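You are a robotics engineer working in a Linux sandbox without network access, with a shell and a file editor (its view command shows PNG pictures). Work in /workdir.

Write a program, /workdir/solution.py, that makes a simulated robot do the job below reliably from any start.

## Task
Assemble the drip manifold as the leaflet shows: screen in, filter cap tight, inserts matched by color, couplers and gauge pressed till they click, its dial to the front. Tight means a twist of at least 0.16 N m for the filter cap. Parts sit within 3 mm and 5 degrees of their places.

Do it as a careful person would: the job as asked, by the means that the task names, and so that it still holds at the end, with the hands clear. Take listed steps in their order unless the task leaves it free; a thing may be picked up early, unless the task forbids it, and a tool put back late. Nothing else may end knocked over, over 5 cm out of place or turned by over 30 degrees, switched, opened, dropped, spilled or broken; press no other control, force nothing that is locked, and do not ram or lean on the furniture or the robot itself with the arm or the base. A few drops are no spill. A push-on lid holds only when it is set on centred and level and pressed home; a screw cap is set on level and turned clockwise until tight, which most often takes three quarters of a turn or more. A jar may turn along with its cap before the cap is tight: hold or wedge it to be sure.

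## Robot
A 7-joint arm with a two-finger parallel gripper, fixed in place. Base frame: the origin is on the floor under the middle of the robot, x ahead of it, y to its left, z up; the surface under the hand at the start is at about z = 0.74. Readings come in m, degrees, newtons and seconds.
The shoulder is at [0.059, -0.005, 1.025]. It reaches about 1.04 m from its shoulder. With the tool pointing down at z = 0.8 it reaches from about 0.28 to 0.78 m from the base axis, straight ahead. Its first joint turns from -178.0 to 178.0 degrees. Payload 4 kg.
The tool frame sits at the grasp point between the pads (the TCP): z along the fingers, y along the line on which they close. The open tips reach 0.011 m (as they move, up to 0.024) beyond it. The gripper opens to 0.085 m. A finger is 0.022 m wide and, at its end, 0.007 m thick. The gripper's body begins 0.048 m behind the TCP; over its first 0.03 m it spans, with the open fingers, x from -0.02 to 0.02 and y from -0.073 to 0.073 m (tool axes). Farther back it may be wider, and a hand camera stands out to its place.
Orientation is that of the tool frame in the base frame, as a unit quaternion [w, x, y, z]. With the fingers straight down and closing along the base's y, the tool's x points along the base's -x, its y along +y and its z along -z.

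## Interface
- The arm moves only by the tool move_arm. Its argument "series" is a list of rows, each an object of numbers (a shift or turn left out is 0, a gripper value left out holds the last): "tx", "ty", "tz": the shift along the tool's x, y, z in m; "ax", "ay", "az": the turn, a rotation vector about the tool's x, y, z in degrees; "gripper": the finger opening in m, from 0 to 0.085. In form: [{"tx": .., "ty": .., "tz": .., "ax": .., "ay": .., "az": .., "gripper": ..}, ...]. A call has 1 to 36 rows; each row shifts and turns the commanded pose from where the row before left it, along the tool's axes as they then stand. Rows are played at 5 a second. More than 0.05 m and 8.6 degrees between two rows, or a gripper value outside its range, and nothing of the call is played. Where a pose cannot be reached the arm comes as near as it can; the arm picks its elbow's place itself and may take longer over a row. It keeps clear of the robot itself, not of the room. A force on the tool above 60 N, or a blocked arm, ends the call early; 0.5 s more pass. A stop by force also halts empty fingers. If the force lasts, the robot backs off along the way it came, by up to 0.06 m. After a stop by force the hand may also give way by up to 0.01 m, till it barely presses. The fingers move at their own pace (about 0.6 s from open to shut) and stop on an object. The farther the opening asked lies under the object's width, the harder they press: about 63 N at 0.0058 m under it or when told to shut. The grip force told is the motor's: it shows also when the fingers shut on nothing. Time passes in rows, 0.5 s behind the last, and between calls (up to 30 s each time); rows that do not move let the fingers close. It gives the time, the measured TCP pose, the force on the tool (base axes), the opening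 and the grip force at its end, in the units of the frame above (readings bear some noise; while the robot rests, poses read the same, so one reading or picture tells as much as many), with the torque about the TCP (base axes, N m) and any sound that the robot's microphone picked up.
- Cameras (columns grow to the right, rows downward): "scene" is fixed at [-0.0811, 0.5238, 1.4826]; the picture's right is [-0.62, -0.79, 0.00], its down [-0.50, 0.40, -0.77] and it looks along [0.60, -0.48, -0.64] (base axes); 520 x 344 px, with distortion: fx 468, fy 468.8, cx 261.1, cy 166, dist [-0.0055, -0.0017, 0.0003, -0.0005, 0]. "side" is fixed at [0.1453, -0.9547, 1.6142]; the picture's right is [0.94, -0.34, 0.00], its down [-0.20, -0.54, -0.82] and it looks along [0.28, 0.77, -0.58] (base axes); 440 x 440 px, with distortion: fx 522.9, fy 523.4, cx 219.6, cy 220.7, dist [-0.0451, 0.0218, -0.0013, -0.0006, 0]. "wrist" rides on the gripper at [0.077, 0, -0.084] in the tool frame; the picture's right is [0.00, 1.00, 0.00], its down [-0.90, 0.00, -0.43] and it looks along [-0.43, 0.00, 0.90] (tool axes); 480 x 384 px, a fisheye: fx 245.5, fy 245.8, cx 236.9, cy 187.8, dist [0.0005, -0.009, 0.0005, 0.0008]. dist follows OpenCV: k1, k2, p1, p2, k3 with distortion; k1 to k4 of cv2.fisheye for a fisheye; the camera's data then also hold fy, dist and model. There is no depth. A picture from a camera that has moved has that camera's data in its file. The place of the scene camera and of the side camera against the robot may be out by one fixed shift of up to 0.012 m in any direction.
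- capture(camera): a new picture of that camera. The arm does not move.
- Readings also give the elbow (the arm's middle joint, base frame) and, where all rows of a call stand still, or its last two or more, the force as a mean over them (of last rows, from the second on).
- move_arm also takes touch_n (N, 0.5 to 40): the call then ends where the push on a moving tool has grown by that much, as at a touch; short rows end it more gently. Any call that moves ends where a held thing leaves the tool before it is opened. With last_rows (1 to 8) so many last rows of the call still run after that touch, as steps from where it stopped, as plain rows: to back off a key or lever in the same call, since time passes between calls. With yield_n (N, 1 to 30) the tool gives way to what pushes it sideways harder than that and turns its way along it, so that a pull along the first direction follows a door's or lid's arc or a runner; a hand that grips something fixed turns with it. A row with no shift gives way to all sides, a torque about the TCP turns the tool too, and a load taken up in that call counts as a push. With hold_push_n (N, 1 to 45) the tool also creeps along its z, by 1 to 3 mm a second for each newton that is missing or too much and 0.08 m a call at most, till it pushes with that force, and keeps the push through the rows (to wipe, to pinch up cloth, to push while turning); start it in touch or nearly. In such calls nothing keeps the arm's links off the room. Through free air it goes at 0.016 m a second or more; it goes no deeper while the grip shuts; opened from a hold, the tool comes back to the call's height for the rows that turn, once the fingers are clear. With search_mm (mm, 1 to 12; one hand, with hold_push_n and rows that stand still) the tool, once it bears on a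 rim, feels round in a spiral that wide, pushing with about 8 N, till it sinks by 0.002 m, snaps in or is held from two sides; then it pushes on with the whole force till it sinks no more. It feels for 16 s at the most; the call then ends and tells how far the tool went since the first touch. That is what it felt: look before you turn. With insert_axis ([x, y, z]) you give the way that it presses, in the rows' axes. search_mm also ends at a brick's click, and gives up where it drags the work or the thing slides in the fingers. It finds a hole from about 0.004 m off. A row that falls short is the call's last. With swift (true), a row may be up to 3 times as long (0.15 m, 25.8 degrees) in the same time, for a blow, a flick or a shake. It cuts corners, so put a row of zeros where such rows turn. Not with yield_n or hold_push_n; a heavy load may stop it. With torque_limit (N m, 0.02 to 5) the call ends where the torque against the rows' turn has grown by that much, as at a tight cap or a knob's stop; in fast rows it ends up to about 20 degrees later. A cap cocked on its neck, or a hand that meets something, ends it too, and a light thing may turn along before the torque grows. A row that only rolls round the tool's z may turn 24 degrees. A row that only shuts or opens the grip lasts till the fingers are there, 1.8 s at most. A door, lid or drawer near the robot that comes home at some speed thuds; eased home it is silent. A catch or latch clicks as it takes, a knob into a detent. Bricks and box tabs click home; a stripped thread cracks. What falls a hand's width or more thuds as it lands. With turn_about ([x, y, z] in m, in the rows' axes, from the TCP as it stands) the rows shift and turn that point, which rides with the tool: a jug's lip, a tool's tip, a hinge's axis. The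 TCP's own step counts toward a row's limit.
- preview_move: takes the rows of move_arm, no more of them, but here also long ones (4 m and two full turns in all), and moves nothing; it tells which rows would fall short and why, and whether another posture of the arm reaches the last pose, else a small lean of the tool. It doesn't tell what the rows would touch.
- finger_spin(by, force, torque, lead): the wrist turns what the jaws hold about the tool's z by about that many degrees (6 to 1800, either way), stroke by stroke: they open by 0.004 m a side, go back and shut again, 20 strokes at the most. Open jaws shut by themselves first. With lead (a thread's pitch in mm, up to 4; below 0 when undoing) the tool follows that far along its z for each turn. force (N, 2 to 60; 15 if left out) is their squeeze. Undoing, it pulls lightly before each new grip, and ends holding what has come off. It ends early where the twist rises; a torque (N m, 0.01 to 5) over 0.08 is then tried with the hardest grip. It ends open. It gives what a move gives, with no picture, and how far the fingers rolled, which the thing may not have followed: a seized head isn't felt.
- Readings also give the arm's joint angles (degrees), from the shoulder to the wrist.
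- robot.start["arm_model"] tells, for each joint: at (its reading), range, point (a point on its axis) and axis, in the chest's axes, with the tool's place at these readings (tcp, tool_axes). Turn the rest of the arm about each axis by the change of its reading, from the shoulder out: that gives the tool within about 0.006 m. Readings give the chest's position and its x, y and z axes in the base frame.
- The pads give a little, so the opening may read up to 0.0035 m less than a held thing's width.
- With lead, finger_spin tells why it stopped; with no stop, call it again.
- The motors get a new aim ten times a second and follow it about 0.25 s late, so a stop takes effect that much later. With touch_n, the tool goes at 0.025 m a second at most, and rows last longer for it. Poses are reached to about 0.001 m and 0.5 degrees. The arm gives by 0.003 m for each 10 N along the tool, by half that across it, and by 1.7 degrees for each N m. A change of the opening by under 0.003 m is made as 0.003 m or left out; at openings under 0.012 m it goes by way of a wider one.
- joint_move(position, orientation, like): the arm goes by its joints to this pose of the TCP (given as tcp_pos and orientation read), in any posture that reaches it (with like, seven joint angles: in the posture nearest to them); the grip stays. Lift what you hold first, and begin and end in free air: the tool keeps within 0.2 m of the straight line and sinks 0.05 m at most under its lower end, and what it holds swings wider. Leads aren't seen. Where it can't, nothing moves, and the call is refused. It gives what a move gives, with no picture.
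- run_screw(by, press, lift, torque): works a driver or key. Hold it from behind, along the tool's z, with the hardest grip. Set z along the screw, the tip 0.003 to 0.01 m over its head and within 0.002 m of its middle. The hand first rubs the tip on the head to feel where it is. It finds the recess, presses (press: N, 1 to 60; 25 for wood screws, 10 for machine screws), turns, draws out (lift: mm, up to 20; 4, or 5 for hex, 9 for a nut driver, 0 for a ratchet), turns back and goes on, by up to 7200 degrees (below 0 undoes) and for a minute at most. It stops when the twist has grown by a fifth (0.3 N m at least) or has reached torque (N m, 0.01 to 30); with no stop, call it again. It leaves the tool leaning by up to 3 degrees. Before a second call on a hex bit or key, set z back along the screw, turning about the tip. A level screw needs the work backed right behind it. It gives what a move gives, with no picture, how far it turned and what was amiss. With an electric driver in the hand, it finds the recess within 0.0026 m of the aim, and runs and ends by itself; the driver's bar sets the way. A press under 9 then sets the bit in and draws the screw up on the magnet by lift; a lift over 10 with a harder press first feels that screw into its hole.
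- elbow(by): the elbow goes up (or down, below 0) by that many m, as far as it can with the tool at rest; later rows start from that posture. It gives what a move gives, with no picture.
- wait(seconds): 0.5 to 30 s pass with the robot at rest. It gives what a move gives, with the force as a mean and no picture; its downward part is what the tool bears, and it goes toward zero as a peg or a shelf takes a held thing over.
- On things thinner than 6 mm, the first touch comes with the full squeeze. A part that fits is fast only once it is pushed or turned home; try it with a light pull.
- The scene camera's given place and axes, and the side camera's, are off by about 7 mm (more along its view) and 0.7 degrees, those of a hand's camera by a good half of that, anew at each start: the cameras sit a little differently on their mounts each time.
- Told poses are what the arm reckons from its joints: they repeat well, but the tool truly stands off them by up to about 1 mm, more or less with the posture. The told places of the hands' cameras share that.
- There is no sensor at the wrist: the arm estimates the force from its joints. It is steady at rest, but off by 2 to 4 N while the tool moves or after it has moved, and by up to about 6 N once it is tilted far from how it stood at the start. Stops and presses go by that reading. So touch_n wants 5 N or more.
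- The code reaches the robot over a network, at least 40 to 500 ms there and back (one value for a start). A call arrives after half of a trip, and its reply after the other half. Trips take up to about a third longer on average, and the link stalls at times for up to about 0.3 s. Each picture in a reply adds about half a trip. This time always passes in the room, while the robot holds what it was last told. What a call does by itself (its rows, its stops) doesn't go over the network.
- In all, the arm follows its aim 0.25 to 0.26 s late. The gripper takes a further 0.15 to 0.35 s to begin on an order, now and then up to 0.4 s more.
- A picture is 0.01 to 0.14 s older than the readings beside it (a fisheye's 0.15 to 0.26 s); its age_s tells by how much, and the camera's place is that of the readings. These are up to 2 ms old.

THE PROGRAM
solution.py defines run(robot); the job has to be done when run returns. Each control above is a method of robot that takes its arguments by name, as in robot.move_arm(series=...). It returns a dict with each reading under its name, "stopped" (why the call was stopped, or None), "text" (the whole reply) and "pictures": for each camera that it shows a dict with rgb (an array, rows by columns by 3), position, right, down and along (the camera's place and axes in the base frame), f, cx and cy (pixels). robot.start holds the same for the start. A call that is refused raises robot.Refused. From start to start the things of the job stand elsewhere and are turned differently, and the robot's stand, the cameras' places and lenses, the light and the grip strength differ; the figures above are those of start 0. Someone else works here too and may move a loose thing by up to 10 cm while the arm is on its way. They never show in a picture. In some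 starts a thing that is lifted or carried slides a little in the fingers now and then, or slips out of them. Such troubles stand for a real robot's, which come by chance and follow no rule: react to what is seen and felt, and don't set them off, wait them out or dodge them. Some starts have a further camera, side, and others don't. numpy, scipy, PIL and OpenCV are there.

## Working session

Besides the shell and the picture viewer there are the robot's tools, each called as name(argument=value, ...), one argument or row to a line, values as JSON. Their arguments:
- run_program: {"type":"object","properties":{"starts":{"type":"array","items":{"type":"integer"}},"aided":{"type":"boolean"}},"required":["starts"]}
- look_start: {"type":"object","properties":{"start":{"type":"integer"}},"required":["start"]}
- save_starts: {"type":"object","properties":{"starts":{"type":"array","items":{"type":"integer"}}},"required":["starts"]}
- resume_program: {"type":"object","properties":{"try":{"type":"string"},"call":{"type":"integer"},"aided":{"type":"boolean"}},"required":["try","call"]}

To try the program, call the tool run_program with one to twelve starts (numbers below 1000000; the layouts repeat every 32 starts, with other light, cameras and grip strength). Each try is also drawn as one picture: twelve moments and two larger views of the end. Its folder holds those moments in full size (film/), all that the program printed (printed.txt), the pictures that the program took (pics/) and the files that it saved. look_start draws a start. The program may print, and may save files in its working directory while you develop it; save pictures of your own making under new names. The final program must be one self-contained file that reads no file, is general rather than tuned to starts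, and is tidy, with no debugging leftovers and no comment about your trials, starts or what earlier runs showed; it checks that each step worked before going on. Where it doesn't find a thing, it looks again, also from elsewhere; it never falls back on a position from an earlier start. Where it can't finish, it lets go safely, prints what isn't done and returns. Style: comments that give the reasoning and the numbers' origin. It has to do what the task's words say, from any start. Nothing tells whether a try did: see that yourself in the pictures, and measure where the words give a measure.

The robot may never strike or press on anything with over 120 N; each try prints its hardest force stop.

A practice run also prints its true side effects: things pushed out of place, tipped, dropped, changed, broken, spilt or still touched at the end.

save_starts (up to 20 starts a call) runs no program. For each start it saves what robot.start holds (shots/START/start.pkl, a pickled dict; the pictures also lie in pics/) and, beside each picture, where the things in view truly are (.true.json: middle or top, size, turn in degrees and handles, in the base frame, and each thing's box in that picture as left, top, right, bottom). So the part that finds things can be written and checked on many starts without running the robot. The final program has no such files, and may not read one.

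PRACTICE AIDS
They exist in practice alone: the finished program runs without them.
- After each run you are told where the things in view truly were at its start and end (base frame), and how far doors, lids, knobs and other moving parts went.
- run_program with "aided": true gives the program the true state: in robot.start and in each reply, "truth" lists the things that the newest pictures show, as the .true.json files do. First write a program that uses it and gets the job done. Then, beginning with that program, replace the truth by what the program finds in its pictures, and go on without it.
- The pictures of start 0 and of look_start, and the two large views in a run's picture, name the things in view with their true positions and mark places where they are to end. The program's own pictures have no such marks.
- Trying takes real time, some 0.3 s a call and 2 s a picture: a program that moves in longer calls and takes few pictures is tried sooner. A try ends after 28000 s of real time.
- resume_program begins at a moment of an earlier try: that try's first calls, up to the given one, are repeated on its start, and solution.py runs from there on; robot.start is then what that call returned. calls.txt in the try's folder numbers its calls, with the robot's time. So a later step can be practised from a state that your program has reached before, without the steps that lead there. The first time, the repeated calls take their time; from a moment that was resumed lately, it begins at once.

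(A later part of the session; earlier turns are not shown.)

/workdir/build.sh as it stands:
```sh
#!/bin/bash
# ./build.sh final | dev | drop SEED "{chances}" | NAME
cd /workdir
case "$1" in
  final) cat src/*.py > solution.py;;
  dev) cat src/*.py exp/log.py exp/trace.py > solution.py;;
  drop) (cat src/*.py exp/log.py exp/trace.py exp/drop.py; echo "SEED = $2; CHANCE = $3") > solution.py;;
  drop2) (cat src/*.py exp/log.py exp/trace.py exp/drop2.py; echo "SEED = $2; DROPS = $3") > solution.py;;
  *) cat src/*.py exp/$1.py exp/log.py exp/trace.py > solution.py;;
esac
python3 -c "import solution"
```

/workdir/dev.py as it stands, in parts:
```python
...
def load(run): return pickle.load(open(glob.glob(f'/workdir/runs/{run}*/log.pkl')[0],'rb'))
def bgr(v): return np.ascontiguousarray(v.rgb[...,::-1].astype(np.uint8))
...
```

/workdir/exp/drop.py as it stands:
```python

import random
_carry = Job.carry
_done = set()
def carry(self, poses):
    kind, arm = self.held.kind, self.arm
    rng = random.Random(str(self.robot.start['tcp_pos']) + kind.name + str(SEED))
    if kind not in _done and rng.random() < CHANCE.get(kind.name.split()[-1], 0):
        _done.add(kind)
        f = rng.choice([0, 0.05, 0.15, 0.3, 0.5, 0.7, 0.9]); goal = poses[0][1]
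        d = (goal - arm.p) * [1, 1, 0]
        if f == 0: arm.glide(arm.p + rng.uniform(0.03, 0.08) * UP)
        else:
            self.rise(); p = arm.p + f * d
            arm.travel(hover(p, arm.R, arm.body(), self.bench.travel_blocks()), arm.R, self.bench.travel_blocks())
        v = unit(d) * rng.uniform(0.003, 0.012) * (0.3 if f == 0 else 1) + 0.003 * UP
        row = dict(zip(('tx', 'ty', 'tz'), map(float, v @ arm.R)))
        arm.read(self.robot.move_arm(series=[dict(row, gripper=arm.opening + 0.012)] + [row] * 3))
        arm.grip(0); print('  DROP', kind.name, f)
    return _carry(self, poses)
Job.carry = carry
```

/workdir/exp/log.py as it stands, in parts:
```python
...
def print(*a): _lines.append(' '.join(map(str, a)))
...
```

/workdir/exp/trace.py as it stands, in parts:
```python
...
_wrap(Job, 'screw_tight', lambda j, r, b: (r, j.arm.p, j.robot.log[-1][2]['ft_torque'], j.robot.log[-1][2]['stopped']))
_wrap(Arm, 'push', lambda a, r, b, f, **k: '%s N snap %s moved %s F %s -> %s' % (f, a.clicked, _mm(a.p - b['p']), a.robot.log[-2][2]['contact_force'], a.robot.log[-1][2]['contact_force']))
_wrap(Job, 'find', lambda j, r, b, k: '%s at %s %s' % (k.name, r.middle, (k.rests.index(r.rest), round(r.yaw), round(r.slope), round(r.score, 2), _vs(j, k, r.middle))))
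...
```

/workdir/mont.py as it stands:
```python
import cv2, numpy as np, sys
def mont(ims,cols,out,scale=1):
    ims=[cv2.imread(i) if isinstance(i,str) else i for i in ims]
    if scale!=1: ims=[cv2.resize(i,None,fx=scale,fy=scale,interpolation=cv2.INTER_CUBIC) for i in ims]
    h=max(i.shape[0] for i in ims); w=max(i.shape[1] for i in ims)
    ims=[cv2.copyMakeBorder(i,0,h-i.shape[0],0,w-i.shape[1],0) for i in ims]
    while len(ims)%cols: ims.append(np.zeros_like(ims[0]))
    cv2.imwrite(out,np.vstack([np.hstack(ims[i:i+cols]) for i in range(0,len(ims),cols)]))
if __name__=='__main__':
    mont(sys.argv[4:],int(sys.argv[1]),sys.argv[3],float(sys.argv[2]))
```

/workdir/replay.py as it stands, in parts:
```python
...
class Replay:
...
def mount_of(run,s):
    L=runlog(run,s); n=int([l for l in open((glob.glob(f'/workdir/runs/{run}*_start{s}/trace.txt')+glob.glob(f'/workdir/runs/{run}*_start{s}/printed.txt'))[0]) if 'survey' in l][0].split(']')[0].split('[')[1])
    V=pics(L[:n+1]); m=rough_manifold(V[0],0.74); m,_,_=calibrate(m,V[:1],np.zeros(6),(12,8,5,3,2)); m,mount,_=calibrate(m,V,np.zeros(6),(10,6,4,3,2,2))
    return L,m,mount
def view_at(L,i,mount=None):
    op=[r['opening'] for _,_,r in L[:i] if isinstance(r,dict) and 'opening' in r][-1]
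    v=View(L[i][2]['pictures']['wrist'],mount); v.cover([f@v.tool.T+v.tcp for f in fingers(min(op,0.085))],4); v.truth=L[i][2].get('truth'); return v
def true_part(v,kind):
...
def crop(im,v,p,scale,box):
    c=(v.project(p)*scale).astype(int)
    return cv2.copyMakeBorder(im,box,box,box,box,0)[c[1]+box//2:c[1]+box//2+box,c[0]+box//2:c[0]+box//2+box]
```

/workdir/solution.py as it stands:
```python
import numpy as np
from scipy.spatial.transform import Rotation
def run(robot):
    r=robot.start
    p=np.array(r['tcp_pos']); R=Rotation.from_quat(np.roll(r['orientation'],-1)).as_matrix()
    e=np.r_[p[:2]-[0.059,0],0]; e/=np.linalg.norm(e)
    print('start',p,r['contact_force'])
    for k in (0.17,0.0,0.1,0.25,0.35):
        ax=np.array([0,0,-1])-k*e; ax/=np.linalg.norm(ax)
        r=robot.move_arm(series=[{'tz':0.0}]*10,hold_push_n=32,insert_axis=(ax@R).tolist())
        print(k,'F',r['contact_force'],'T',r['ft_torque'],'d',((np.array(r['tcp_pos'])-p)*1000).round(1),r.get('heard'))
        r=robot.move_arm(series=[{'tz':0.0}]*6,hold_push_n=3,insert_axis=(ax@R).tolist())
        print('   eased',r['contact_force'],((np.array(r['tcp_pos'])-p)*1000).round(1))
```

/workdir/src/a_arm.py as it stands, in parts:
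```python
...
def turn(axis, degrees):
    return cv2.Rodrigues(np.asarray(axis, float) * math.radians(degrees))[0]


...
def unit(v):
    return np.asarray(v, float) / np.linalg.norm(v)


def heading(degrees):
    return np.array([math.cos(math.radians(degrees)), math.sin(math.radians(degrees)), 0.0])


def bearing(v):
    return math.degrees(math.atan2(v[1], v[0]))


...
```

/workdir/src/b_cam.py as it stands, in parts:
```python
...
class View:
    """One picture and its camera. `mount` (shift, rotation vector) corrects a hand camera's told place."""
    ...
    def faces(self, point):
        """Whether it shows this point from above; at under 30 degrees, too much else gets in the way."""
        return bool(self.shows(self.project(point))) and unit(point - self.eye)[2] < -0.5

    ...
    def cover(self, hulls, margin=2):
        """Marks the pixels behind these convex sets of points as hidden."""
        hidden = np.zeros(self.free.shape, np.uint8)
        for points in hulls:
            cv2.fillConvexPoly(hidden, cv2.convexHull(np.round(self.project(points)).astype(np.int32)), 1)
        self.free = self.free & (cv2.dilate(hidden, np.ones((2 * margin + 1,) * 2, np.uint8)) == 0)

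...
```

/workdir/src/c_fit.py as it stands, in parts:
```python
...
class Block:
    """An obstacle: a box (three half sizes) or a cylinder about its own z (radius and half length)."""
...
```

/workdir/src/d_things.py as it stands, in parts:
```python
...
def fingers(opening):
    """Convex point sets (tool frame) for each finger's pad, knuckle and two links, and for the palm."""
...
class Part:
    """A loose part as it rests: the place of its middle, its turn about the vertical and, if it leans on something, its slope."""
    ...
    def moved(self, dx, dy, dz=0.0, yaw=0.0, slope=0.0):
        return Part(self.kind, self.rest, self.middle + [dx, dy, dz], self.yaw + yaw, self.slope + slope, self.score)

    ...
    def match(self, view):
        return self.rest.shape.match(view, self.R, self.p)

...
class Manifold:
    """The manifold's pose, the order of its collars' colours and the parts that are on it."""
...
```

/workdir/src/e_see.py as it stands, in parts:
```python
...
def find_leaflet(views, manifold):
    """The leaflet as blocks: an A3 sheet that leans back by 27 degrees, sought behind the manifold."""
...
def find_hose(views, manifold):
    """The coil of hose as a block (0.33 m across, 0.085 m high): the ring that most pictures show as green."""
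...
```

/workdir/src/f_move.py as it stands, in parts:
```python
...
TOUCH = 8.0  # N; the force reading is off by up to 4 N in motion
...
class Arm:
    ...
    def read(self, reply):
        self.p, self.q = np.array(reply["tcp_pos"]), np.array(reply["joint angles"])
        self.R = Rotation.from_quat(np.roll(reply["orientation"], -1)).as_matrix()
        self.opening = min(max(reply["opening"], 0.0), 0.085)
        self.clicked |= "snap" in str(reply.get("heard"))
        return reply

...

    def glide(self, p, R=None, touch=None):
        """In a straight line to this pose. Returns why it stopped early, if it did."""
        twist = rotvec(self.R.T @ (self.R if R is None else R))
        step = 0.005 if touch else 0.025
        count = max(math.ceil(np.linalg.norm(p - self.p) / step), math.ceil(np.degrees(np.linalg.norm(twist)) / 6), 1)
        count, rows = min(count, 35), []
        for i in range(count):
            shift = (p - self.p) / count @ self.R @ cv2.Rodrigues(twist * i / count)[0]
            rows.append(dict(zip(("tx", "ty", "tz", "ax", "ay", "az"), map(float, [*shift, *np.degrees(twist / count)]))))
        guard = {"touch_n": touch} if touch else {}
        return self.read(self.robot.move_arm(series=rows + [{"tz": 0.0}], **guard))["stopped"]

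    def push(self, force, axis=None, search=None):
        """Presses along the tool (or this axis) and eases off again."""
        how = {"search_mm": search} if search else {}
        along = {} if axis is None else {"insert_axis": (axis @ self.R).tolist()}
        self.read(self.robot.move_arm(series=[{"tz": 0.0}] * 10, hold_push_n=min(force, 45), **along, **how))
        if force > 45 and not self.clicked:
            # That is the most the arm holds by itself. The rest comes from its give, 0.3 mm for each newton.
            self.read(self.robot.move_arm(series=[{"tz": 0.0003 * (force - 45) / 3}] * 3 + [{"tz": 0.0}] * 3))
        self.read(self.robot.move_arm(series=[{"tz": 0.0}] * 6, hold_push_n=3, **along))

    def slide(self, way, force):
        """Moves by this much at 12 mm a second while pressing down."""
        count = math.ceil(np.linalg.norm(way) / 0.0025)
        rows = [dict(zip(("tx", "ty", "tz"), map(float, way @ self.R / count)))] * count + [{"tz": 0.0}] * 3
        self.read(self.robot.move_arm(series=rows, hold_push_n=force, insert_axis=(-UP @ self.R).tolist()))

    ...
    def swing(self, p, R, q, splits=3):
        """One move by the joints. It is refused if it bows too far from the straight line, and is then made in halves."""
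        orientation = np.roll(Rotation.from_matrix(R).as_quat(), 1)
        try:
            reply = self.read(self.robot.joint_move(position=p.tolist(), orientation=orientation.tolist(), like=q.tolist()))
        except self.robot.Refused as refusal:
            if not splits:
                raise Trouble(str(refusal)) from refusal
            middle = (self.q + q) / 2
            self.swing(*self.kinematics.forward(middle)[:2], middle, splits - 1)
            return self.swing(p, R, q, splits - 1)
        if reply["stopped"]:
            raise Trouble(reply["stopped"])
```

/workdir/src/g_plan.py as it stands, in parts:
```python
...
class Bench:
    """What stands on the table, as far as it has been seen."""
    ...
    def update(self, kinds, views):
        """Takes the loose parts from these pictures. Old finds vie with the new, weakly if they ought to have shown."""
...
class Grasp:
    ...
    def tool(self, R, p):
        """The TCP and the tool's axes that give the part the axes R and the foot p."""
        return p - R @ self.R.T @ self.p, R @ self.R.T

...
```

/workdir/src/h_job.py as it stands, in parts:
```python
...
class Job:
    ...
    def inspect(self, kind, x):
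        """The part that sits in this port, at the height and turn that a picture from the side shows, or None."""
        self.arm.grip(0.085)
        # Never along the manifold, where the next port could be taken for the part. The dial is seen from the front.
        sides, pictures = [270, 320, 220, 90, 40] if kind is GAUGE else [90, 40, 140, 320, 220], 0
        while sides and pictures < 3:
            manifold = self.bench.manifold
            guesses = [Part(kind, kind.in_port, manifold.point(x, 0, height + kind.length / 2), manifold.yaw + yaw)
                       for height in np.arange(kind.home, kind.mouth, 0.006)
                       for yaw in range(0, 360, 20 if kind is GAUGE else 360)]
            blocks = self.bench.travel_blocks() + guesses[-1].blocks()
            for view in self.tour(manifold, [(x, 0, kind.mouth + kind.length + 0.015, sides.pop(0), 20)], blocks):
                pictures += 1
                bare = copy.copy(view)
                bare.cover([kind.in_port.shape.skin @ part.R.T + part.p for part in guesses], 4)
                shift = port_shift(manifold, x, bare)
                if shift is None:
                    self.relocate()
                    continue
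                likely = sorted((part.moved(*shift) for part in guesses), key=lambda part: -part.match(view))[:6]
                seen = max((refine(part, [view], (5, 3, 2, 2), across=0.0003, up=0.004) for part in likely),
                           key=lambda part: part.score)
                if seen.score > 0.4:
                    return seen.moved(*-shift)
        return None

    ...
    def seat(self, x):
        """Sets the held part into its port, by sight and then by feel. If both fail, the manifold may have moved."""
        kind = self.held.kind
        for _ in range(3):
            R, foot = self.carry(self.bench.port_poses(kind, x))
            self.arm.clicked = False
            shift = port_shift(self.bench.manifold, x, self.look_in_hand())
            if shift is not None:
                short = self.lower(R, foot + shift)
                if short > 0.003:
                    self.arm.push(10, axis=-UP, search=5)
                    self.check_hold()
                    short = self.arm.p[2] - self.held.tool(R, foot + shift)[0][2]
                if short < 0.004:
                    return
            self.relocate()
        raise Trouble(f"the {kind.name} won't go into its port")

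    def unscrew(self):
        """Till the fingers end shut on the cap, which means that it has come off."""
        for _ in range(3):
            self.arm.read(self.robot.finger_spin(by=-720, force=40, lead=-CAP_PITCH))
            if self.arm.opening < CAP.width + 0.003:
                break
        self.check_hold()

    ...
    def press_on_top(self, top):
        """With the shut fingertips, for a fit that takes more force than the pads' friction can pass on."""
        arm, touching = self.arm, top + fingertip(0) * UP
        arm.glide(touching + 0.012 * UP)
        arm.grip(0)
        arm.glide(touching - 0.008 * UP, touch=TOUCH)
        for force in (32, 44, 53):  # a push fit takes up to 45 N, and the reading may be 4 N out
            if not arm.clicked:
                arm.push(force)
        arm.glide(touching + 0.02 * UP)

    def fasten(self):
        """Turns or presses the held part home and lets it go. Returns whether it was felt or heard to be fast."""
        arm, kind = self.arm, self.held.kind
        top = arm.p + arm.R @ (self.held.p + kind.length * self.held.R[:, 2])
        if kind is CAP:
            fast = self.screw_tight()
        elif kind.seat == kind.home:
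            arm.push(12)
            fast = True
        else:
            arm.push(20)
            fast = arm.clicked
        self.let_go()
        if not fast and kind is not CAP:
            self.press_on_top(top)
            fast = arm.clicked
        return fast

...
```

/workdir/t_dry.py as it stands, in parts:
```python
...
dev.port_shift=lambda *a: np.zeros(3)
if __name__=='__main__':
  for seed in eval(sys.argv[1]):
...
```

```bash
cd /workdir; cat > t2.py <<'E'
import sys,glob,pickle,numpy as np
from replay import Replay,End
run,s=sys.argv[1:3]
d=glob.glob(f'/workdir/runs/{run}_start{s}')[0]; L=pickle.load(open(d+'/log.pkl','rb')); ns={}
exec(open(d+'/solution.py').read(),ns)
fits=[]; r0=ns['refine']
def refine(*a,**k):
    r=r0(*a,**k)
    if k.get('across')==0.0003: fits.append(r)
    return r
ns['refine']=refine
i0=ns['Job'].inspect; out=[]
def inspect(j,kind,x):
    fits.clear(); r=i0(j,kind,x)
    h=lambda p:1000*(p.p[2]-j.bench.table-kind.home)
    lo=max([p.score for p in fits if h(p)<4],default=0); hi=max([(p.score,h(p)) for p in fits if h(p)>=4],default=(0,0))
    out.append('%s %.2f/%.2f@%.0f%s'%(kind.name.split()[-1][:3],lo,*hi,'' if r else '(none)'))
    return r
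ns['Job'].inspect=inspect
job=ns['Job'](ns['Logged'](Replay(L)))
try: job.do()
except End as e: out.append('END %s'%e)
print(s,'; '.join(out))
E
nproc; for s in 34 38 42 49 35 37; do python3 t2.py 023 $s & done; wait
```

```text
2
38 scr 0.70/0.08@14; cap 0.80/0.30@6; ins 0.64/0.09@8; ins 0.60/0.09@8; ins 0.64/0.07@10; cou 0.51/0.22@5; cou 0.75/0.10@11; cou 0.69/0.08@14; cou 0.73/0.11@10; cou 0.70/0.09@14; gau 0.68/0.00@0; gau 0.69/0.00@0
37 scr 0.63/0.07@14; cap 0.79/0.23@10; ins 0.73/0.12@7; ins 0.56/0.16@4; ins 0.65/0.05@11; cou 0.56/0.27@4; cou 0.77/0.15@11; cou 0.75/0.11@14; cou 0.78/0.13@13; cou 0.79/0.10@15; gau 0.76/0.00@0
35 scr 0.76/0.11@14; cap 0.62/0.67@9; cap 0.68/0.20@10; ins 0.73/0.12@7; ins 0.61/0.18@4; ins 0.75/0.04@16; cou 0.58/0.10@14; cou 0.77/0.11@12; cou 0.79/0.13@11; cou 0.82/0.15@11; cou 0.75/0.14@11; gau 0.73/0.00@0
49 scr 0.76/0.16@6; cap 0.65/0.65@10; cap 0.79/0.23@9; ins 0.70/0.10@8; ins 0.62/0.07@10; ins 0.63/0.05@10; cou 0.61/0.24@4; cou 0.73/0.09@15; cou 0.01/0.02@10(none); cou 0.73/0.08@14; gau 0.74/0.00@0
34 scr 0.74/0.10@12; cap 0.58/0.58@9; cap 0.75/0.22@12; ins 0.77/0.12@7; ins 0.62/0.24@5; ins 0.63/0.04@10; cou 0.56/0.29@5; cou 0.79/0.10@14; cou 0.78/0.10@13; cou 0.80/0.09@14; cou 0.77/0.14@14; gau 0.77/0.00@0; gau 0.72/0.00@0
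42 scr 0.72/0.08@14; cap 0.67/0.66@10; cap 0.80/0.25@10; ins 0.78/0.19@5; ins 0.59/0.19@5; ins 0.64/0.22@5; cou 0.67/0.10@12; cou 0.02/0.01@9(none); cou 0.79/0.10@11; cou 0.73/0.10@13; cou 0.75/0.12@11; gau 0.76/0.00@0
```

```bash
cd /workdir; python3 - <<'E'
def sub(p,a,b):
    s=open(p).read(); assert s.count(a)==1,(p,a,s.count(a)); open(p,'w').write(s.replace(a,b))
sub('src/h_job.py','''                seen = max((refine(part, [view], (5, 3, 2, 2), across=0.0003, up=0.004) for part in likely),
                           key=lambda part: part.score)
''','''                # The shadow under a part can pass for its foot, so a fit that has it stand out wins a near tie.
                seen = max((refine(part, [view], (5, 3, 2, 2), across=0.0003, up=0.004) for part in likely),
                           key=lambda part: part.score + 0.15 * (part.p[2] > self.bench.table + kind.home + 0.004))
''')
s=open('src/f_move.py').read()
old=s[s.index('    def push(self'):s.index('    def slide(self')]
new='''    def push(self, force, way=-UP, **options):
        """Creeps this way till it pushes with the force, and eases off again."""
        axis = (way @ self.R).tolist()
        self.read(self.robot.move_arm(series=[{"tz": 0.0}] * 10, hold_push_n=min(force, 45), insert_axis=axis, **options))
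        if force > 45 and not self.clicked:
            # That is the most the arm holds by itself. The rest comes from its give, 0.3 mm for each newton.
            self.read(self.robot.move_arm(series=self.rows(0.0003 * (force - 45) * way, 3) + [{"tz": 0.0}] * 3))
        self.read(self.robot.move_arm(series=[{"tz": 0.0}] * 6, hold_push_n=3, insert_axis=axis))

    def press(self, force):
        """Bears straight down on what it touches already.

        As the joints give, an aim straight down also pushes outward with 0.3 of the force, and cocks a tall part."""
        self.push(force, unit(-UP - 0.3 * heading(bearing(self.p - self.kinematics.shoulder))))

'''
s=s.replace(old,new)
old=s[s.index('        count = math.ceil(np.linalg.norm(way) / 0.0025)'):s.index('        self.read(self.robot.move_arm(series=rows, hold_push_n=force')]
s=s.replace(old,'''        rows = self.rows(way, math.ceil(np.linalg.norm(way) / 0.0025)) + [{"tz": 0.0}] * 3
''')
s=s.replace('''    def glide(self, p''','''    def rows(self, way, count):
        return [dict(zip(("tx", "ty", "tz"), map(float, way @ self.R / count)))] * count

    def glide(self, p''')
open('src/f_move.py','w').write(s)
sub('src/h_job.py','self.arm.push(10, axis=-UP, search=5)','self.arm.push(10, search_mm=5)')
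sub('src/h_job.py','''        arm.glide(touching - 0.008 * UP, touch=TOUCH)
        for force in (32, 44, 53):  # a push fit takes up to 45 N, and the reading may be 4 N out
            if not arm.clicked:
                arm.push(force)
''','''        felt = arm.glide(touching - 0.008 * UP, touch=TOUCH)
        for force in (32, 44, 53):  # a push fit takes up to 45 N, and the reading may be 4 N out
            if felt and not arm.clicked:
                arm.press(force)
''')
sub('src/h_job.py','arm.push(20)','arm.press(20)')
sub('exp/trace.py',"lambda a, r, b, f, **k: '%s N snap","lambda a, r, b, f, *x, **k: '%s N snap")
E
python3 - <<'E'
import pickle,glob
import collections
c=collections.Counter()
for d in sorted(glob.glob('/workdir/runs/02[13]_*')):
    L=pickle.load(open(d+'/log.pkl','rb'))
    for i,(n,kw,r) in enumerate(L):
        if n=='move_arm' and kw.get('hold_push_n',0)==32: c[(bool(L[i-1][2]['stopped']),L[i-1][1].get('touch_n'))]+=1; print(L[i-1][2]['contact_force'][2],bool(L[i-1][2]['stopped']),end='; ')
print(c)
E
```

```text
1.2 True; 2.0 True; 1.7 True; 0.1 True; 1.9 True; 1.7 True; 0.7 True; 3.4 True; 3.7 True; 0.1 True; 1.1 True; 0.5 True; 3.3 True; 2.6 True; 1.2 True; 1.5 True; 1.0 True; 2.1 True; 1.5 True; -0.3 True; 2.0 True; 0.1 True; 1.2 True; Counter({(True, 8.0): 23})
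```

```bash
cd /workdir; ./build.sh drop2 7 "dict(screen=1,cap=1,insert=1,coupler=2,gauge=1)"
```

```text
(no output)
```

run_program(
  starts=[36,41,44,47],
  aided=true,
)

```text
start 36: the program ran to its end; ended at 1323 s after 430 calls; force stops 0; side effects: none; picture: runs/025_start36/film.png
truly, at the start (base frame, m): filter screen middle [0.508, 0.425, 0.775], turned -66.0 degrees; red flow insert middle [0.661, -0.13, 0.761], turned -91.0 degrees; green flow insert middle [0.569, -0.128, 0.761], turned -91.0 degrees; blue flow insert middle [0.615, -0.129, 0.761], turned -91.0 degrees; filter cap middle [0.688, 0.444, 0.762], turned -68.0 degrees; pressure gauge middle [0.713, -0.131, 0.781], turned -91.0 degrees; hose coupler middle [0.555, -0.209, 0.756], turned -96.0 degrees; hose coupler middle [0.592, -0.266, 0.768], turned -97.0 degrees; hose coupler middle [0.741, -0.254, 0.756], turned -29.0 degrees
truly, at the end (base frame, m): filter screen middle [0.64, 0.265, 0.807], turned -53.0 degrees; red flow insert middle [0.66, -0.04, 0.757], turned 169.0 degrees; green flow insert middle [0.569, -0.128, 0.761], turned -91.0 degrees; blue flow insert middle [0.615, -0.129, 0.761], turned -91.0 degrees; filter cap middle [0.64, 0.265, 0.826], turned -76.0 degrees; pressure gauge middle [0.713, -0.131, 0.781], turned -91.0 degrees; hose coupler middle [0.555, -0.209, 0.756], turned -96.0 degrees; hose coupler middle [0.592, -0.266, 0.768], turned -97.0 degrees; hose coupler middle [0.741, -0.254, 0.756], turned -29.0 degrees; drip manifold middle [0.64, 0.14, 0.779], turned -90.0 degrees; leaflet middle [0.929, 0.054, 0.873], turned -79.0 degrees; parts holder middle [0.641, -0.129, 0.751], turned -91.0 degrees
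DROP filter screen 0|the filter screen is not in the fingers|DROP filter cap 0.05|the filter cap is not in the fingers|DROP red insert 0|the red insert is not in the fingers|the red insert can't be reached|the red insert can't be reached|the red insert can't be reached|the red insert can't be reached|the red insert can't be reached|the red insert can't be reached|the red insert can't be reached|the red insert can't be reached|the red insert can't be reached|Stopped, as the red insert could not b 2 fitted
calls 431 pics 106 cpu 287

start 41: the program ran to its end; ended at 1963 s after 805 calls; force stops 0; side effects: none; picture: runs/025_start41/film.png
truly, at the start (base frame, m): filter screen middle [0.625, 0.238, 0.775], turned -82.0 degrees; red flow insert middle [0.51, -0.181, 0.761], turned -82.0 degrees; green flow insert middle [0.418, -0.194, 0.761], turned -82.0 degrees; blue flow insert middle [0.464, -0.187, 0.761], turned -82.0 degrees; filter cap middle [0.588, 0.348, 0.762], turned -102.0 degrees; pressure gauge middle [0.561, -0.174, 0.781], turned -82.0 degrees; hose coupler middle [0.446, -0.275, 0.768], turned -107.0 degrees; hose coupler middle [0.658, -0.143, 0.768], turned -114.0 degrees; hose coupler middle [0.699, -0.271, 0.768], turned -109.0 degrees; parts holder middle [0.49, -0.184, 0.751], turned -82.0 degrees
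truly, at the end (base frame, m): filter screen middle [0.54, 0.215, 0.807], turned -41.0 degrees; red flow insert middle [0.54, 0.06, 0.816], turned -73.0 degrees; green flow insert middle [0.54, -0.005, 0.816], turned -121.0 degrees; blue flow insert middle [0.54, -0.07, 0.816], turned -53.0 degrees; filter cap middle [0.54, 0.215, 0.826], turned 111.0 degrees; pressure gauge middle [0.689, 0.184, 0.751], turned -14.0 degrees; hose coupler middle [0.54, 0.06, 0.826], turned -15.0 degrees; hose coupler middle [0.54, -0.005, 0.826], turned -159.0 degrees; hose coupler middle [0.54, -0.07, 0.826], turned -137.0 degrees; coiled hose middle [0.865, 0.5, 0.782], turned -60.0 degrees
DROP filter screen 0.05|the filter screen is not in the fingers|DROP filter cap 0.05|the filter cap is not in the fingers|the filter cap is not where it was|DROP red insert 0.15|the red insert is not in the fingers|DROP green insert 0.15|the green insert is not in the fingers|DROP blue insert 0|the blue insert is not in the fingers|DROP hose coupler 0|the hose coupler is not in the fingers|DROP hose coupler 0|the hose coupler is not in the fingers|DROP pressure gauge 0|the pressure gauge is not  8 fitted
calls 806 pics 173 cpu 293

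start 44: the program ran to its end; ended at 2261 s after 857 calls; force stops 0; side effects: none; picture: runs/025_start44/film.png
truly, at the start (base frame, m): filter screen middle [0.414, 0.293, 0.775], turned -118.0 degrees; red flow insert middle [0.558, -0.136, 0.761], turned -87.0 degrees; green flow insert middle [0.466, -0.141, 0.761], turned -87.0 degrees; blue flow insert middle [0.512, -0.138, 0.761], turned -87.0 degrees; filter cap middle [0.521, 0.468, 0.762], turned -66.0 degrees; pressure gauge middle [0.61, -0.134, 0.781], turned -87.0 degrees; hose coupler middle [0.41, -0.138, 0.768], turned -88.0 degrees; hose coupler middle [0.522, -0.252, 0.756], turned 73.0 degrees; hose coupler middle [0.621, -0.267, 0.768], turned -106.0 degrees; parts holder middle [0.538, -0.137, 0.751], turned -87.0 degrees
truly, at the end (base frame, m): filter screen middle [0.541, 0.265, 0.807], turned 87.0 degrees; red flow insert middle [0.558, -0.136, 0.761], turned -87.0 degrees; green flow insert middle [0.466, -0.141, 0.761], turned -87.0 degrees; blue flow insert middle [0.512, -0.138, 0.761], turned -87.0 degrees; filter cap middle [0.415, 0.14, 0.762], turned 175.0 degrees; pressure gauge middle [0.61, -0.134, 0.781], turned -87.0 degrees; hose coupler middle [0.41, -0.138, 0.768], turned -88.0 degrees; hose coupler middle [0.522, -0.252, 0.756], turned 73.0 degrees; hose coupler middle [0.621, -0.267, 0.768], turned -106.0 degrees; drip manifold middle [0.54, 0.14, 0.779], turned -90.0 degrees; leaflet middle [0.814, 0.054, 0.873], turned -93.0 degrees
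DROP filter screen 0|the filter screen is not in the fingers|DROP filter cap 0.3|the filter cap is not in the fingers|the filter cap is not in the fingers|the filter cap won't go into its port|the filter cap won't go into its port|the filter cap won't go into its port|the filter cap won't go into its port|the filter cap won't go into its port|the filter cap won't go into its port|the filter cap won't go into its port|the filter cap won't go into its port|Stopped, as the filter cap could not be f 1 fitted
calls 858 pics 197 cpu 173

start 47: the program ran to its end; ended at 1448 s after 555 calls; force stops 0; side effects: none; picture: runs/025_start47/film.png
truly, at the start (base frame, m): filter screen middle [0.525, 0.397, 0.775], turned -18.0 degrees; red flow insert middle [0.705, -0.124, 0.761], turned -94.0 degrees; green flow insert middle [0.613, -0.117, 0.761], turned -94.0 degrees; blue flow insert middle [0.659, -0.121, 0.761], turned -94.0 degrees; filter cap middle [0.671, 0.412, 0.762], turned -86.0 degrees; pressure gauge middle [0.757, -0.128, 0.781], turned -94.0 degrees; hose coupler middle [0.587, -0.224, 0.768], turned -61.0 degrees; hose coupler middle [0.67, -0.233, 0.756], turned 24.0 degrees; hose coupler middle [0.738, -0.198, 0.768], turned -65.0 degrees
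truly, at the end (base frame, m): filter screen middle [0.639, 0.265, 0.807], turned -38.0 degrees; red flow insert middle [0.64, 0.11, 0.816], turned -170.0 degrees; green flow insert middle [0.624, -0.087, 0.747], turned -94.0 degrees; blue flow insert middle [0.659, -0.122, 0.761], turned -94.0 degrees; filter cap middle [0.64, 0.265, 0.826], turned -75.0 degrees; pressure gauge middle [0.757, -0.129, 0.781], turned -94.0 degrees; hose coupler middle [0.587, -0.224, 0.768], turned -61.0 degrees; hose coupler middle [0.67, -0.233, 0.756], turned 24.0 degrees; hose coupler middle [0.738, -0.198, 0.768], turned -65.0 degrees; drip manifold middle [0.64, 0.14, 0.779], turned -90.0 degrees; parts holder middle [0.685, -0.124, 0.751], turned -94.0 degrees; leaflet middle [0.924, -0.003, 0.873], turned -83.0 degrees
DROP filter screen 0|the filter screen is not in the fingers|DROP filter cap 0|the filter cap is not in the fingers|DROP red insert 0.05|the red insert is not in the fingers|DROP green insert 0.15|the green insert is not in the fingers|the green insert is not where it was|the green insert can't be reached|the green insert is not where it was|the green insert is not where it was|the green insert is not where it was|the green insert is not where it was|the green insert can't be reached|the green i 3 fitted
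calls 556 pics 133 cpu 280
```

```bash
cd /workdir; f() { grep -v "port \[" runs/025_start$1/trace.txt | awk "/$2/{f=1} f" | head -$3 | cut -c1-190 | sed 's/np.float64//'; echo; }; f 36 "DROP red" 8; f 41 "DROP pressure" 14;  f 44 "DROP filter cap" 34; f 47 "DROP green" 26
```

```text
  DROP red insert 0
  the red insert is not in the fingers
    [239] inspect none
    [249] find red insert at [ 0.6604 -0.0401  0.7554] (2, 349, -2, (0.53), 'vs truth [ 0.4 -0.1 -1.6] tilt 90 yaw 169.0')
  the red insert can't be reached
    [259] inspect none
    [269] find red insert at [ 0.6603 -0.04    0.755 ] (2, 349, -1, (0.56), 'vs truth [ 0.3  0.  -2. ] tilt 90 yaw 169.0')
  the red insert can't be reached

  DROP pressure gauge 0
  the pressure gauge is not in the fingers
    [661] inspect none
    [671] find pressure gauge at [ 0.496  -0.1967  0.7728] (2, 152, -9, (0.62), 'vs truth [-1.  -0.7 -0.2] tilt 92 yaw -28.0')
    [675] confirm pressure gauge score 0.37 (agree 0.49) moved [ 1.2  2.4 -0. ] vs truth [ 0.2  1.7 -0.2] tilt 92 yaw -28.0
    [679] confirm pressure gauge score 0.35 (agree 0.44) moved [-0.6  1.3 -0.6] vs truth [-0.4  3.  -0.8] tilt 92 yaw -28.0
    [681] take t49L r-0 lean 50 open 0.0416 off [-0.3  0.   0.2] q [-52  58   1  85 -44  72 -32]
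    [687] look_in_hand shift [-1.5  0.1 -0.7] rot [-0.4  6.4  0.5] agree 0.67 t50 r0 vs truth [-0.6 -0.6 -3.7] tilt 8 yaw -1.0
    [689] lower short 11.8 xy [-0.5  0.6] F [-1.2, -0.7, -0.4]
    [691] push 10 N snap False moved [ 4.6  6.1 -1.2] F [-5.6, 1.1, 5.1] -> [-4.7, 0.7, 2.1]
    [701] relocate (array([0.5396, 0.0904, 0.7391]), (-89.87972570652425))
    [704] look_in_hand shift [-0.9 -0.  -2.1] rot [ 0.3  0.7 -0.3] agree 0.76 t43 r0 vs truth [-1.2  3.1 -4.5] tilt 10 yaw -14.0
    [706] lower short 11.3 xy [-0.5  0.5] F [-1.2, 0.0, -0.5]
   [707] move_arm ['stopped in row 10: it sank and bears again, or is held from two sides; the commanded pose is now the measured one']

  DROP filter cap 0.3
  the filter cap is not in the fingers
    [118] inspect none
    [128] find filter cap at [0.2965 0.3788 0.762 ] (0, 0, 0, (0.42), 'vs truth [-0.5 -0.2 -1. ] tilt 90 yaw -101.0')
    [132] confirm filter cap score 0.33 (agree 0.39) moved [1.4 1.7 0. ] vs truth [ 1.   1.5 -1. ] tilt 90 yaw -101.0
    [136] confirm filter cap score 0.38 (agree 0.45) moved [-0.9  0.6 -0.1] vs truth [ 0.1  2.  -1.1] tilt 90 yaw -101.0
  the filter cap is not in the fingers
    [151] inspect none
    [161] find filter cap at [0.4459 0.3616 0.7723] (0, 0, 0, (0.86), 'vs truth [ 0.9 -0.4 10.3] tilt 180 yaw -134.0')
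    [165] confirm filter cap score 0.63 (agree 0.65) moved [-0.9 -0.2 -0. ] vs truth [-0.1 -0.6 10.3] tilt 180 yaw -134.0
    [169] confirm filter cap score 0.31 (agree 0.33) moved [0.4 0.4 0.1] vs truth [ 0.4 -0.3 10.4] tilt 180 yaw -134.0
    [171] take t1L r0 lean 0 open 0.0469 off [0.2 0.  0.2] q [43 47 -1 87  1 46  1]
    [175] look_in_hand shift [-1.4 -0.   4.2] rot [ 0.  -5.1  0. ] agree 0.59 t0 r-0 vs truth [-0.9 -0.2  6. ] tilt 180 yaw -149.0
    [177] lower short 36.1 xy [0.5 0.4] F [-1.3, -1.1, 2.4]
    [179] push 10 N snap False moved [-5.7  4.3 -0.1] F [-2.5, -5.2, 8.3] -> [-0.5, -2.8, 2.3]
    [189] relocate (array([0.5405, 0.1401, 0.7398]), (-90.04447302190647))
    [192] look_in_hand shift [-0.4 -0.2  1.4] rot [ 0.1 -1.6  0. ] agree 0.65 t5 r-0 vs truth [-1.8 -0.6  4.9] tilt 175 yaw -149.0
    [194] lower short 35.4 xy [-0.4  0.5] F [-1.7, -1.3, 2.1]
    [196] push 10 N snap False moved [ 0.4 -6.7 -0.1] F [0.1, 0.2, 6.4] -> [0.2, -0.4, 2.9]
    [206] relocate (array([0.5404, 0.1399, 0.7397]), (-90.0278963298077))
    [209] look_in_hand shift [-0.1 -0.1  0.3] rot [ 0.  -0.4  0. ] agree 0.63 t7 r0 vs truth [-2.2 -1.   4.3] tilt 173 yaw -149.0
    [211] lower short 35.2 xy [0.3 0.1] F [-0.6, -1.8, 1.9]
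    [213] push 10 N snap False moved [-6.2 -1.6 -0.5] F [1.3, -3.1, 6.6] -> [0.5, -3.1, 2.5]
    [223] relocate (array([0.5401, 0.14  , 0.7402]), (-89.99736961636735))
  the filter cap won't go into its port
    [226] lower short 6.7 xy [0.8 0. ] F [-1.1, -1.5, 0.5]
    [228] set_down 
    [240] inspect none
    [250] find filter cap at [0.4205 0.1398 0.7738] (0, 0, 0, (0.9), 'vs truth [ 0.5 -0.2 11.8] tilt 180 yaw -164.0')
    [254] confirm filter cap score 0.62 (agree 0.65) moved [-0.5 -0.1 -0. ] vs truth [-0.  -0.3 11.8] tilt 180 yaw -164.0
    [258] confirm filter cap score 0.53 (agree 0.57) moved [-0.   0.1  0.3] vs truth [-0.  -0.2 12.1] tilt 180 yaw -164.0
    [259] take t0 r0 lean 0 open 0.0469 off [-0.4  0.  -0.4] q [ 22  34   1 118  -1  28  -5]
    [263] look_in_hand shift [-0.9  0.1  5.4] rot [ 0.  -4.6  0. ] agree 0.54 t0 r-0 vs truth [-0.5 -0.5  6.8] tilt 180 yaw -149.0
    [265] lower short 36.4 xy [-0.4 -0.1] F [-0.9, -1.9, 1.4]

  DROP green insert 0.15
  the green insert is not in the fingers
    [284] inspect none
    [294] find green insert at [ 0.6245 -0.0838  0.7582] (2, 196, 2, (0.67), 'vs truth [-1.5 -0.8 -1.8] tilt 42 yaw -167.0')
    [298] confirm green insert score 0.52 (agree 0.62) moved [-0.5  0.1 -0. ] vs truth [-2.1 -0.8 -1.8] tilt 42 yaw -167.0
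    [301] slide moved [-22.1  40.  -10.5] F [3.3, -4.6, 6.9]
    [302] drag t0 r0 way [-25.   43.3   0. ]
    [312] find green insert at [ 0.6379 -0.0874  0.7467] (2, 86, 0, (0.51), 'vs truth [-0.1 -3.4 -0.3] tilt 90 yaw -96.0')
    [316] confirm green insert score 0.56 (agree 0.67) moved [0.7 7.  0.1] vs truth [ 0.6  3.6 -0.2] tilt 90 yaw -96.0
    [319] slide moved [-22.8   4.1  -5.1] F [-0.6, -1.7, 8.5]
    [320] drag t20L r0 way [-24.1   6.5   0. ]
    [330] find green insert at [ 0.6289 -0.0868  0.7493] (2, 86, 1, (0.6), 'vs truth [ 0.9 -2.8  2.3] tilt 90 yaw -94.0')
    [334] confirm green insert score 0.54 (agree 0.69) moved [0.1 5.2 0. ] vs truth [0.9 2.4 2.3] tilt 90 yaw -94.0
    [337] slide moved [-20.6   3.6  -5.9] F [5.0, -2.5, 8.4]
    [338] drag t20L r0 way [-24.1   6.5   0. ]
    [348] find green insert at [ 0.6242 -0.0869  0.7511] (2, 266, 0, (0.67), 'vs truth [0.2 0.1 4.1] tilt 90 yaw -94.0')
      (score 0.18 agree 0.35)
  the green insert is not where it was
    [364] inspect none
    [374] find green insert at [ 0.6238 -0.0883  0.7466] (2, 84, 0, (0.52), 'vs truth [-0.2 -1.3 -0.4] tilt 90 yaw -94.0')
  the green insert can't be reached
    [384] inspect none
    [394] find green insert at [ 0.6239 -0.0866  0.7505] (2, 266, 1, (0.62), 'vs truth [-0.1  0.4  3.5] tilt 90 yaw -94.0')
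      (score 0.25 agree 0.44)
  the green insert is not where it was
    [410] inspect none
```

```bash
cd /workdir; cat > t2.py <<'E'
from replay import *
L,m,mount=mount_of('025',44); ims=[]
for lo,hi in ((119,128),(152,161),(241,250)):
    V=[view_at(L,i,mount) for i in range(lo,hi+1) if L[i][0]=='capture']
    t=[t for v in V for t in v.truth if t['name']=='filter cap'][0]; c=np.array(t['centre'])
    print(t['centre'],t['tilt'],t['yaw'])
    for v in V: ims.append(crop(cv2.resize(bgr(v),None,fx=3,fy=3,interpolation=cv2.INTER_CUBIC),v,c,3,260))
    for k,rest in enumerate(CAP.rests):
        G=[Part(CAP,rest,[*c[:2],m.p[2]+rest.height],y) for y in ([t['yaw'],t['yaw']+180] if rest.turns else [0])]
        for g in G:
            print('  ',k,[(round(r.score,2),round(r.match(v),2)) for v in V for r in [refine(g,[v],(3,2,2))]],'all',round(refine(g,V,(3,2,2)).score,2), [(round(r.score,2),r.middle[2].round(4)) for r in [refine(g.moved(0,0,0.01),V,(5,4,3,2,2),up=0.004)]])
mont(ims,3,'view/cap_u.png')
E
python3 t2.py | sed 's/np.float64//g'; grep -v "port \[" runs/025_start41/trace.txt | awk '/\[707\]/{f=1} f' | cut -c1-170 | sed 's/np.float64//' | head -30
```

```text
[0.297, 0.379, 0.763] 90 -101.0
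   0 [((0.47), 0.79), ((0.41), 0.8), ((0.29), 0.65)] all 0.38 [((0.34), (0.7677))]
   1 [((0.37), 0.76), ((0.51), 0.79), ((0.42), 0.67)] all 0.46 [((0.46), (0.7642))]
   1 [((0.43), 0.81), ((0.38), 0.79), ((0.41), 0.7)] all 0.43 [((0.43), (0.7631))]
   2 [((0.22), 0.73), ((0.31), 0.76), ((0.23), 0.65)] all 0.26 [((0.1), (0.7749))]
[0.445, 0.362, 0.762] 180 -134.0
   0 [((0.73), 0.99), ((0.44), 0.96), ((0.44), 0.96)] all 0.42 [((0.81), (0.7725))]
   1 [((0.24), 0.9), ((0.31), 0.85), ((0.39), 0.91)] all 0.28 [((0.34), (0.774))]
   1 [((0.53), 1.0), ((0.41), 0.97), ((0.53), 0.98)] all 0.44 [((0.48), (0.7626))]
   2 [((0.74), 0.99), ((0.83), 0.99), ((0.83), 1.0)] all 0.78 [((0.79), (0.7614))]
[0.42, 0.14, 0.762] 180 -164.0
   0 [((0.58), 0.98), ((0.57), 0.99), ((0.53), 0.96)] all 0.5 [((0.88), (0.7739))]
   1 [((0.35), 0.92), ((0.42), 0.92), ((0.27), 0.89)] all 0.31 [((0.28), (0.7694))]
   1 [((0.4), 0.96), ((0.38), 0.95), ((0.29), 0.92)] all 0.33 [((0.35), (0.7755))]
   2 [((0.75), 0.98), ((0.73), 0.96), ((0.8), 0.96)] all 0.8 [((0.83), (0.7603))]
   [707] move_arm ['stopped in row 10: it sank and bears again, or is held from two sides; the commanded pose is now the measured one']
    [708] push 10 N snap False moved [  2.   -5.  -16.1] F [-0.7, 1.0, 1.1] -> [-1.4, 1.2, 2.9]
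    [724] inspect none
Stopped, as the pressure gauge was not found. Not done: pressure gauge.
```

View /workdir/view/cap_u.png

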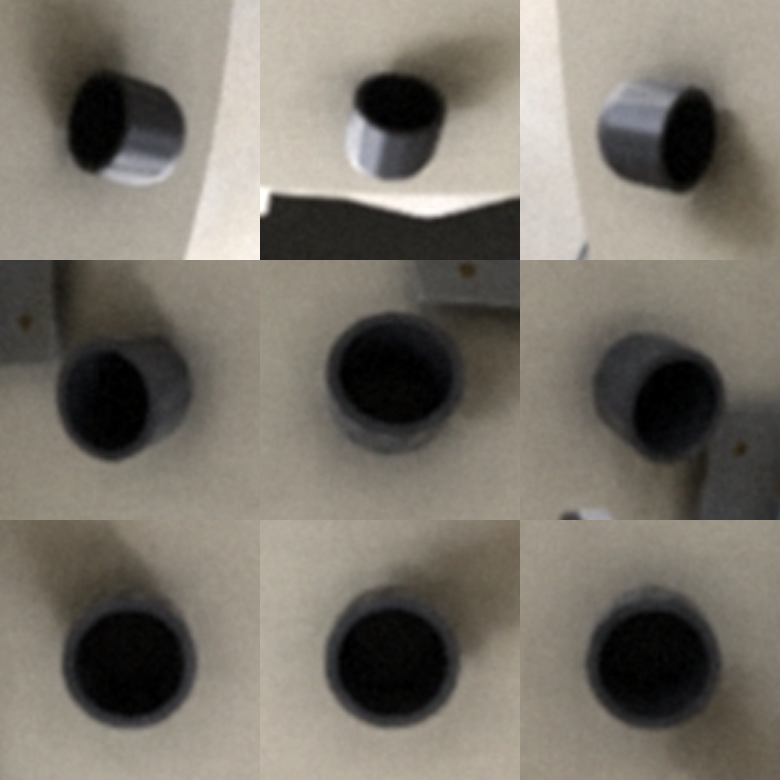

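```bash
cd /workdir; grep -l DROP runs/*/trace.txt runs/*/printed.txt 2>/dev/null | cut -d/ -f2 | sort -u | tr '\n' ' '; cat > mk_lost.py <<'E'
# collects the search tours of the drop runs: views, bench and the truth of the part sought
from replay import *
import re,os
out=[]
for d in sorted(glob.glob('runs/*')):
    f=d+'/trace.txt'
    if not os.path.exists(f) or not os.path.exists(d+'/log.pkl'): continue
    tr=open(f).read().split('\n')
    if not any('DROP' in l for l in tr): continue
    run,s=d[5:8],int(d.split('start')[1])
    try: L,m,mount=mount_of(run,s)
    except Exception as e: print('skip',d,e); continue
    n0=int([l for l in tr if 'survey' in l][0].split(']')[0].split('[')[1])
    V=[view_at(L,i,mount) for i in range(n0+1) if L[i][0]=='capture']
    fx=find_leaflet(V,m)+find_hose(V,m)
    T=[t for v in V for t in v.truth if t['name']=='parts holder'][0]
    holder=(T['centre'],T['yaw'])
    last=n0; seen=set(); name=None; k=0
    for l in tr:
        g=re.match(r'\s+DROP (.*) [\d.]+$',l)
        if g: name=g[1]
        g=re.match(r'\s+\[(\d+)\] (\w+) ?(.*)',l)
        if l.startswith('Stopped') and 'not found' in l: n,what=len(L)-1,'find'
        elif g and g[2] not in ('move_arm','finger_spin','joint_move'): n,what=int(g[1]),g[2]
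        else: continue
        if what=='find' and name and n>last+3:
            idx=[i for i in range(last+1,n+1) if L[i][0]=='capture']
            if g and not g[3].startswith(name): last=n; continue
            groups=[idx[-3:]] if g else [idx[a:a+3] for a in range(0,len(idx),3)]
            for grp in groups:
                Ts=[t for i in grp for t in L[i][2]['truth'] if t['name']==name.replace(' insert',' flow insert')]
                if g and Ts:
                    at=np.array([float(x) for x in re.search(r'at \[([^\]]*)\]',l)[1].split()]); Ts=[min(Ts,key=lambda t:np.linalg.norm(t['centre']-at))]
                if not Ts: continue
                key=(name,tuple(np.round(Ts[0]['centre'],2)))
                if g and key in seen: continue
                seen.add(key)
                pics_=[(L[i][2]['pictures']['wrist'],[r['opening'] for _,_,r in L[:i] if isinstance(r,dict) and 'opening' in r][-1]) for i in grp]
                out.append(dict(id=f'{run}/{s}/{grp[-1]}',name=name,truth=Ts[0],pics=pics_,man=(m.p,m.yaw,m.colours),mount=mount,fx=[(b.R,b.centre,b.half) for b in fx],holder=holder)); k+=1
        last=n
    print(d,k,flush=True)
pickle.dump(out,open('lost.pkl','wb')); print(len(out))
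E
python3 mk_lost.py
```

```text
015_start10 015_start12 015_start13 015_start16 015_start4 015_start9 021_start11 021_start17 021_start3 021_start5 021_start8 022_start11 022_start14 022_start7 022_start8 025_start36 025_start41 025_start44 025_start47 runs/015_start10 0
runs/015_start12 0
runs/015_start13 0
runs/015_start16 0
runs/015_start4 3
runs/015_start9 6
runs/021_start11 1
runs/021_start17 2
runs/021_start3 5
runs/021_start5 2
runs/021_start8 2
runs/022_start11 2
runs/022_start14 3
runs/022_start7 6
runs/022_start8 8
runs/025_start36 4
runs/025_start41 19
runs/025_start44 4
runs/025_start47 8
75
```

```bash
cd /workdir; cat > t_found.py <<'E'
from dev import *
D=pickle.load(open('lost.pkl','rb'))
KINDS={k.name:k for k in [SCREEN,CAP,COUPLER,GAUGE,*INSERTS.values()]}
def case(d):
    m=Manifold(*d['man']); b=Bench(m,[Block(*f) for f in d['fx']])
    c,y=d['holder']; b.holder=[Block(turn(UP,y+90),[c[0],c[1],m.p[2]+0.011],[0.097,0.027,0.011])]
    V=[]
    for pic,op in d['pics']:
        v=View(pic,d['mount']); v.cover([f@v.tool.T+v.tcp for f in fingers(min(op,0.085))],4); V.append(v)
    return b,V,KINDS[d['name']]
if __name__=='__main__':
  part,parts=int(sys.argv[1]),int(sys.argv[2]); sel=sys.argv[3] if len(sys.argv)>3 else ''
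  for d in [d for d in D if sel in d['id']+d['name']][part::parts]:
    b,V,kind=case(d); t=d['truth']; c=np.array(t['centre']); t0=time.time()
    nf=sum(v.faces(c) for v in V)
    if nf<1: continue
    b.update([kind]*(3 if kind is COUPLER else 1),V)
    p=min(b.parts,key=lambda p:np.linalg.norm(p.middle-c),default=None)
    s='none'
    if p:
        tilt=np.degrees(np.arccos(p.R[2,2])); dt=min(abs(tilt-t['tilt']),abs(180-tilt-t['tilt'])) if kind.reversible else abs(tilt-t['tilt'])
        e=(p.middle-c)*1000
        s='r%d %.2f err %s dt %.0f %s'%(kind.rests.index(p.rest),p.score,e.round().astype(int),dt,'BAD' if np.abs(e).max()>3 or dt>8 else 'ok')
    print(d['id'],kind.name[:8],'faces',nf,((c-b.manifold.p)@b.manifold.R*1000).round().astype(int),'t%d'%t['tilt'],'|',s,flush=True)
E
(python3 t_found.py 0 2 > /tmp/f0.txt & python3 t_found.py 1 2 > /tmp/f1.txt; wait); sort /tmp/f0.txt /tmp/f1.txt > /tmp/found_a.txt; grep -c ' ok' /tmp/found_a.txt; grep -v ' ok' /tmp/found_a.txt
```

```text
49
021/3/149 pressure faces 3 [198  75  15] t78 | r2 0.44 err [ 0  1 -5] dt 12 BAD
021/3/90 pressure faces 3 [220  45  16] t87 | r2 0.42 err [-3 -1 -6] dt 3 BAD
021/5/147 pressure faces 3 [56 25 40] t135 | r3 0.48 err [ 15 -23 -23] dt 61 BAD
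022/8/102 pressure faces 2 [267  45  46] t116 | none
022/8/112 pressure faces 1 [267  45  46] t116 | none
022/8/72 pressure faces 3 [267  45  46] t116 | none
022/8/82 pressure faces 3 [267  45  46] t116 | r2 0.44 err [ 1  1 -4] dt 19 BAD
022/8/92 pressure faces 3 [267  45  46] t116 | r2 0.36 err [  0  -5 -12] dt 18 BAD
025/41/155 filter c faces 3 [-256   52   24] t90 | r1 0.40 err [-391 -165    0] dt 0 BAD
025/41/734 pressure faces 1 [-93 150  12] t91 | none
025/41/754 pressure faces 2 [-93 150  12] t91 | none
025/41/774 pressure faces 3 [-93 150  12] t91 | none
025/41/784 pressure faces 3 [-93 150  12] t91 | none
025/41/794 pressure faces 2 [-93 150  12] t91 | none
025/41/804 pressure faces 1 [-93 150  12] t91 | none
025/44/128 filter c faces 3 [-239 -243   23] t90 | r0 0.42 err [ 0  0 -1] dt 90 BAD
025/44/161 filter c faces 3 [-222  -95   22] t180 | r0 0.86 err [ 1  0 10] dt 180 BAD
025/44/250 filter c faces 3 [   0 -120   22] t180 | r0 0.90 err [ 0  0 12] dt 180 BAD
025/47/294 green in faces 3 [223 -14  20] t42 | r2 0.67 err [-2 -1 -2] dt 46 BAD
025/47/312 green in faces 3 [223  -2   7] t90 | r2 0.51 err [ 0 -3  0] dt 0 BAD
025/47/348 green in faces 3 [227 -16   7] t90 | r2 0.67 err [0 0 4] dt 0 BAD
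```

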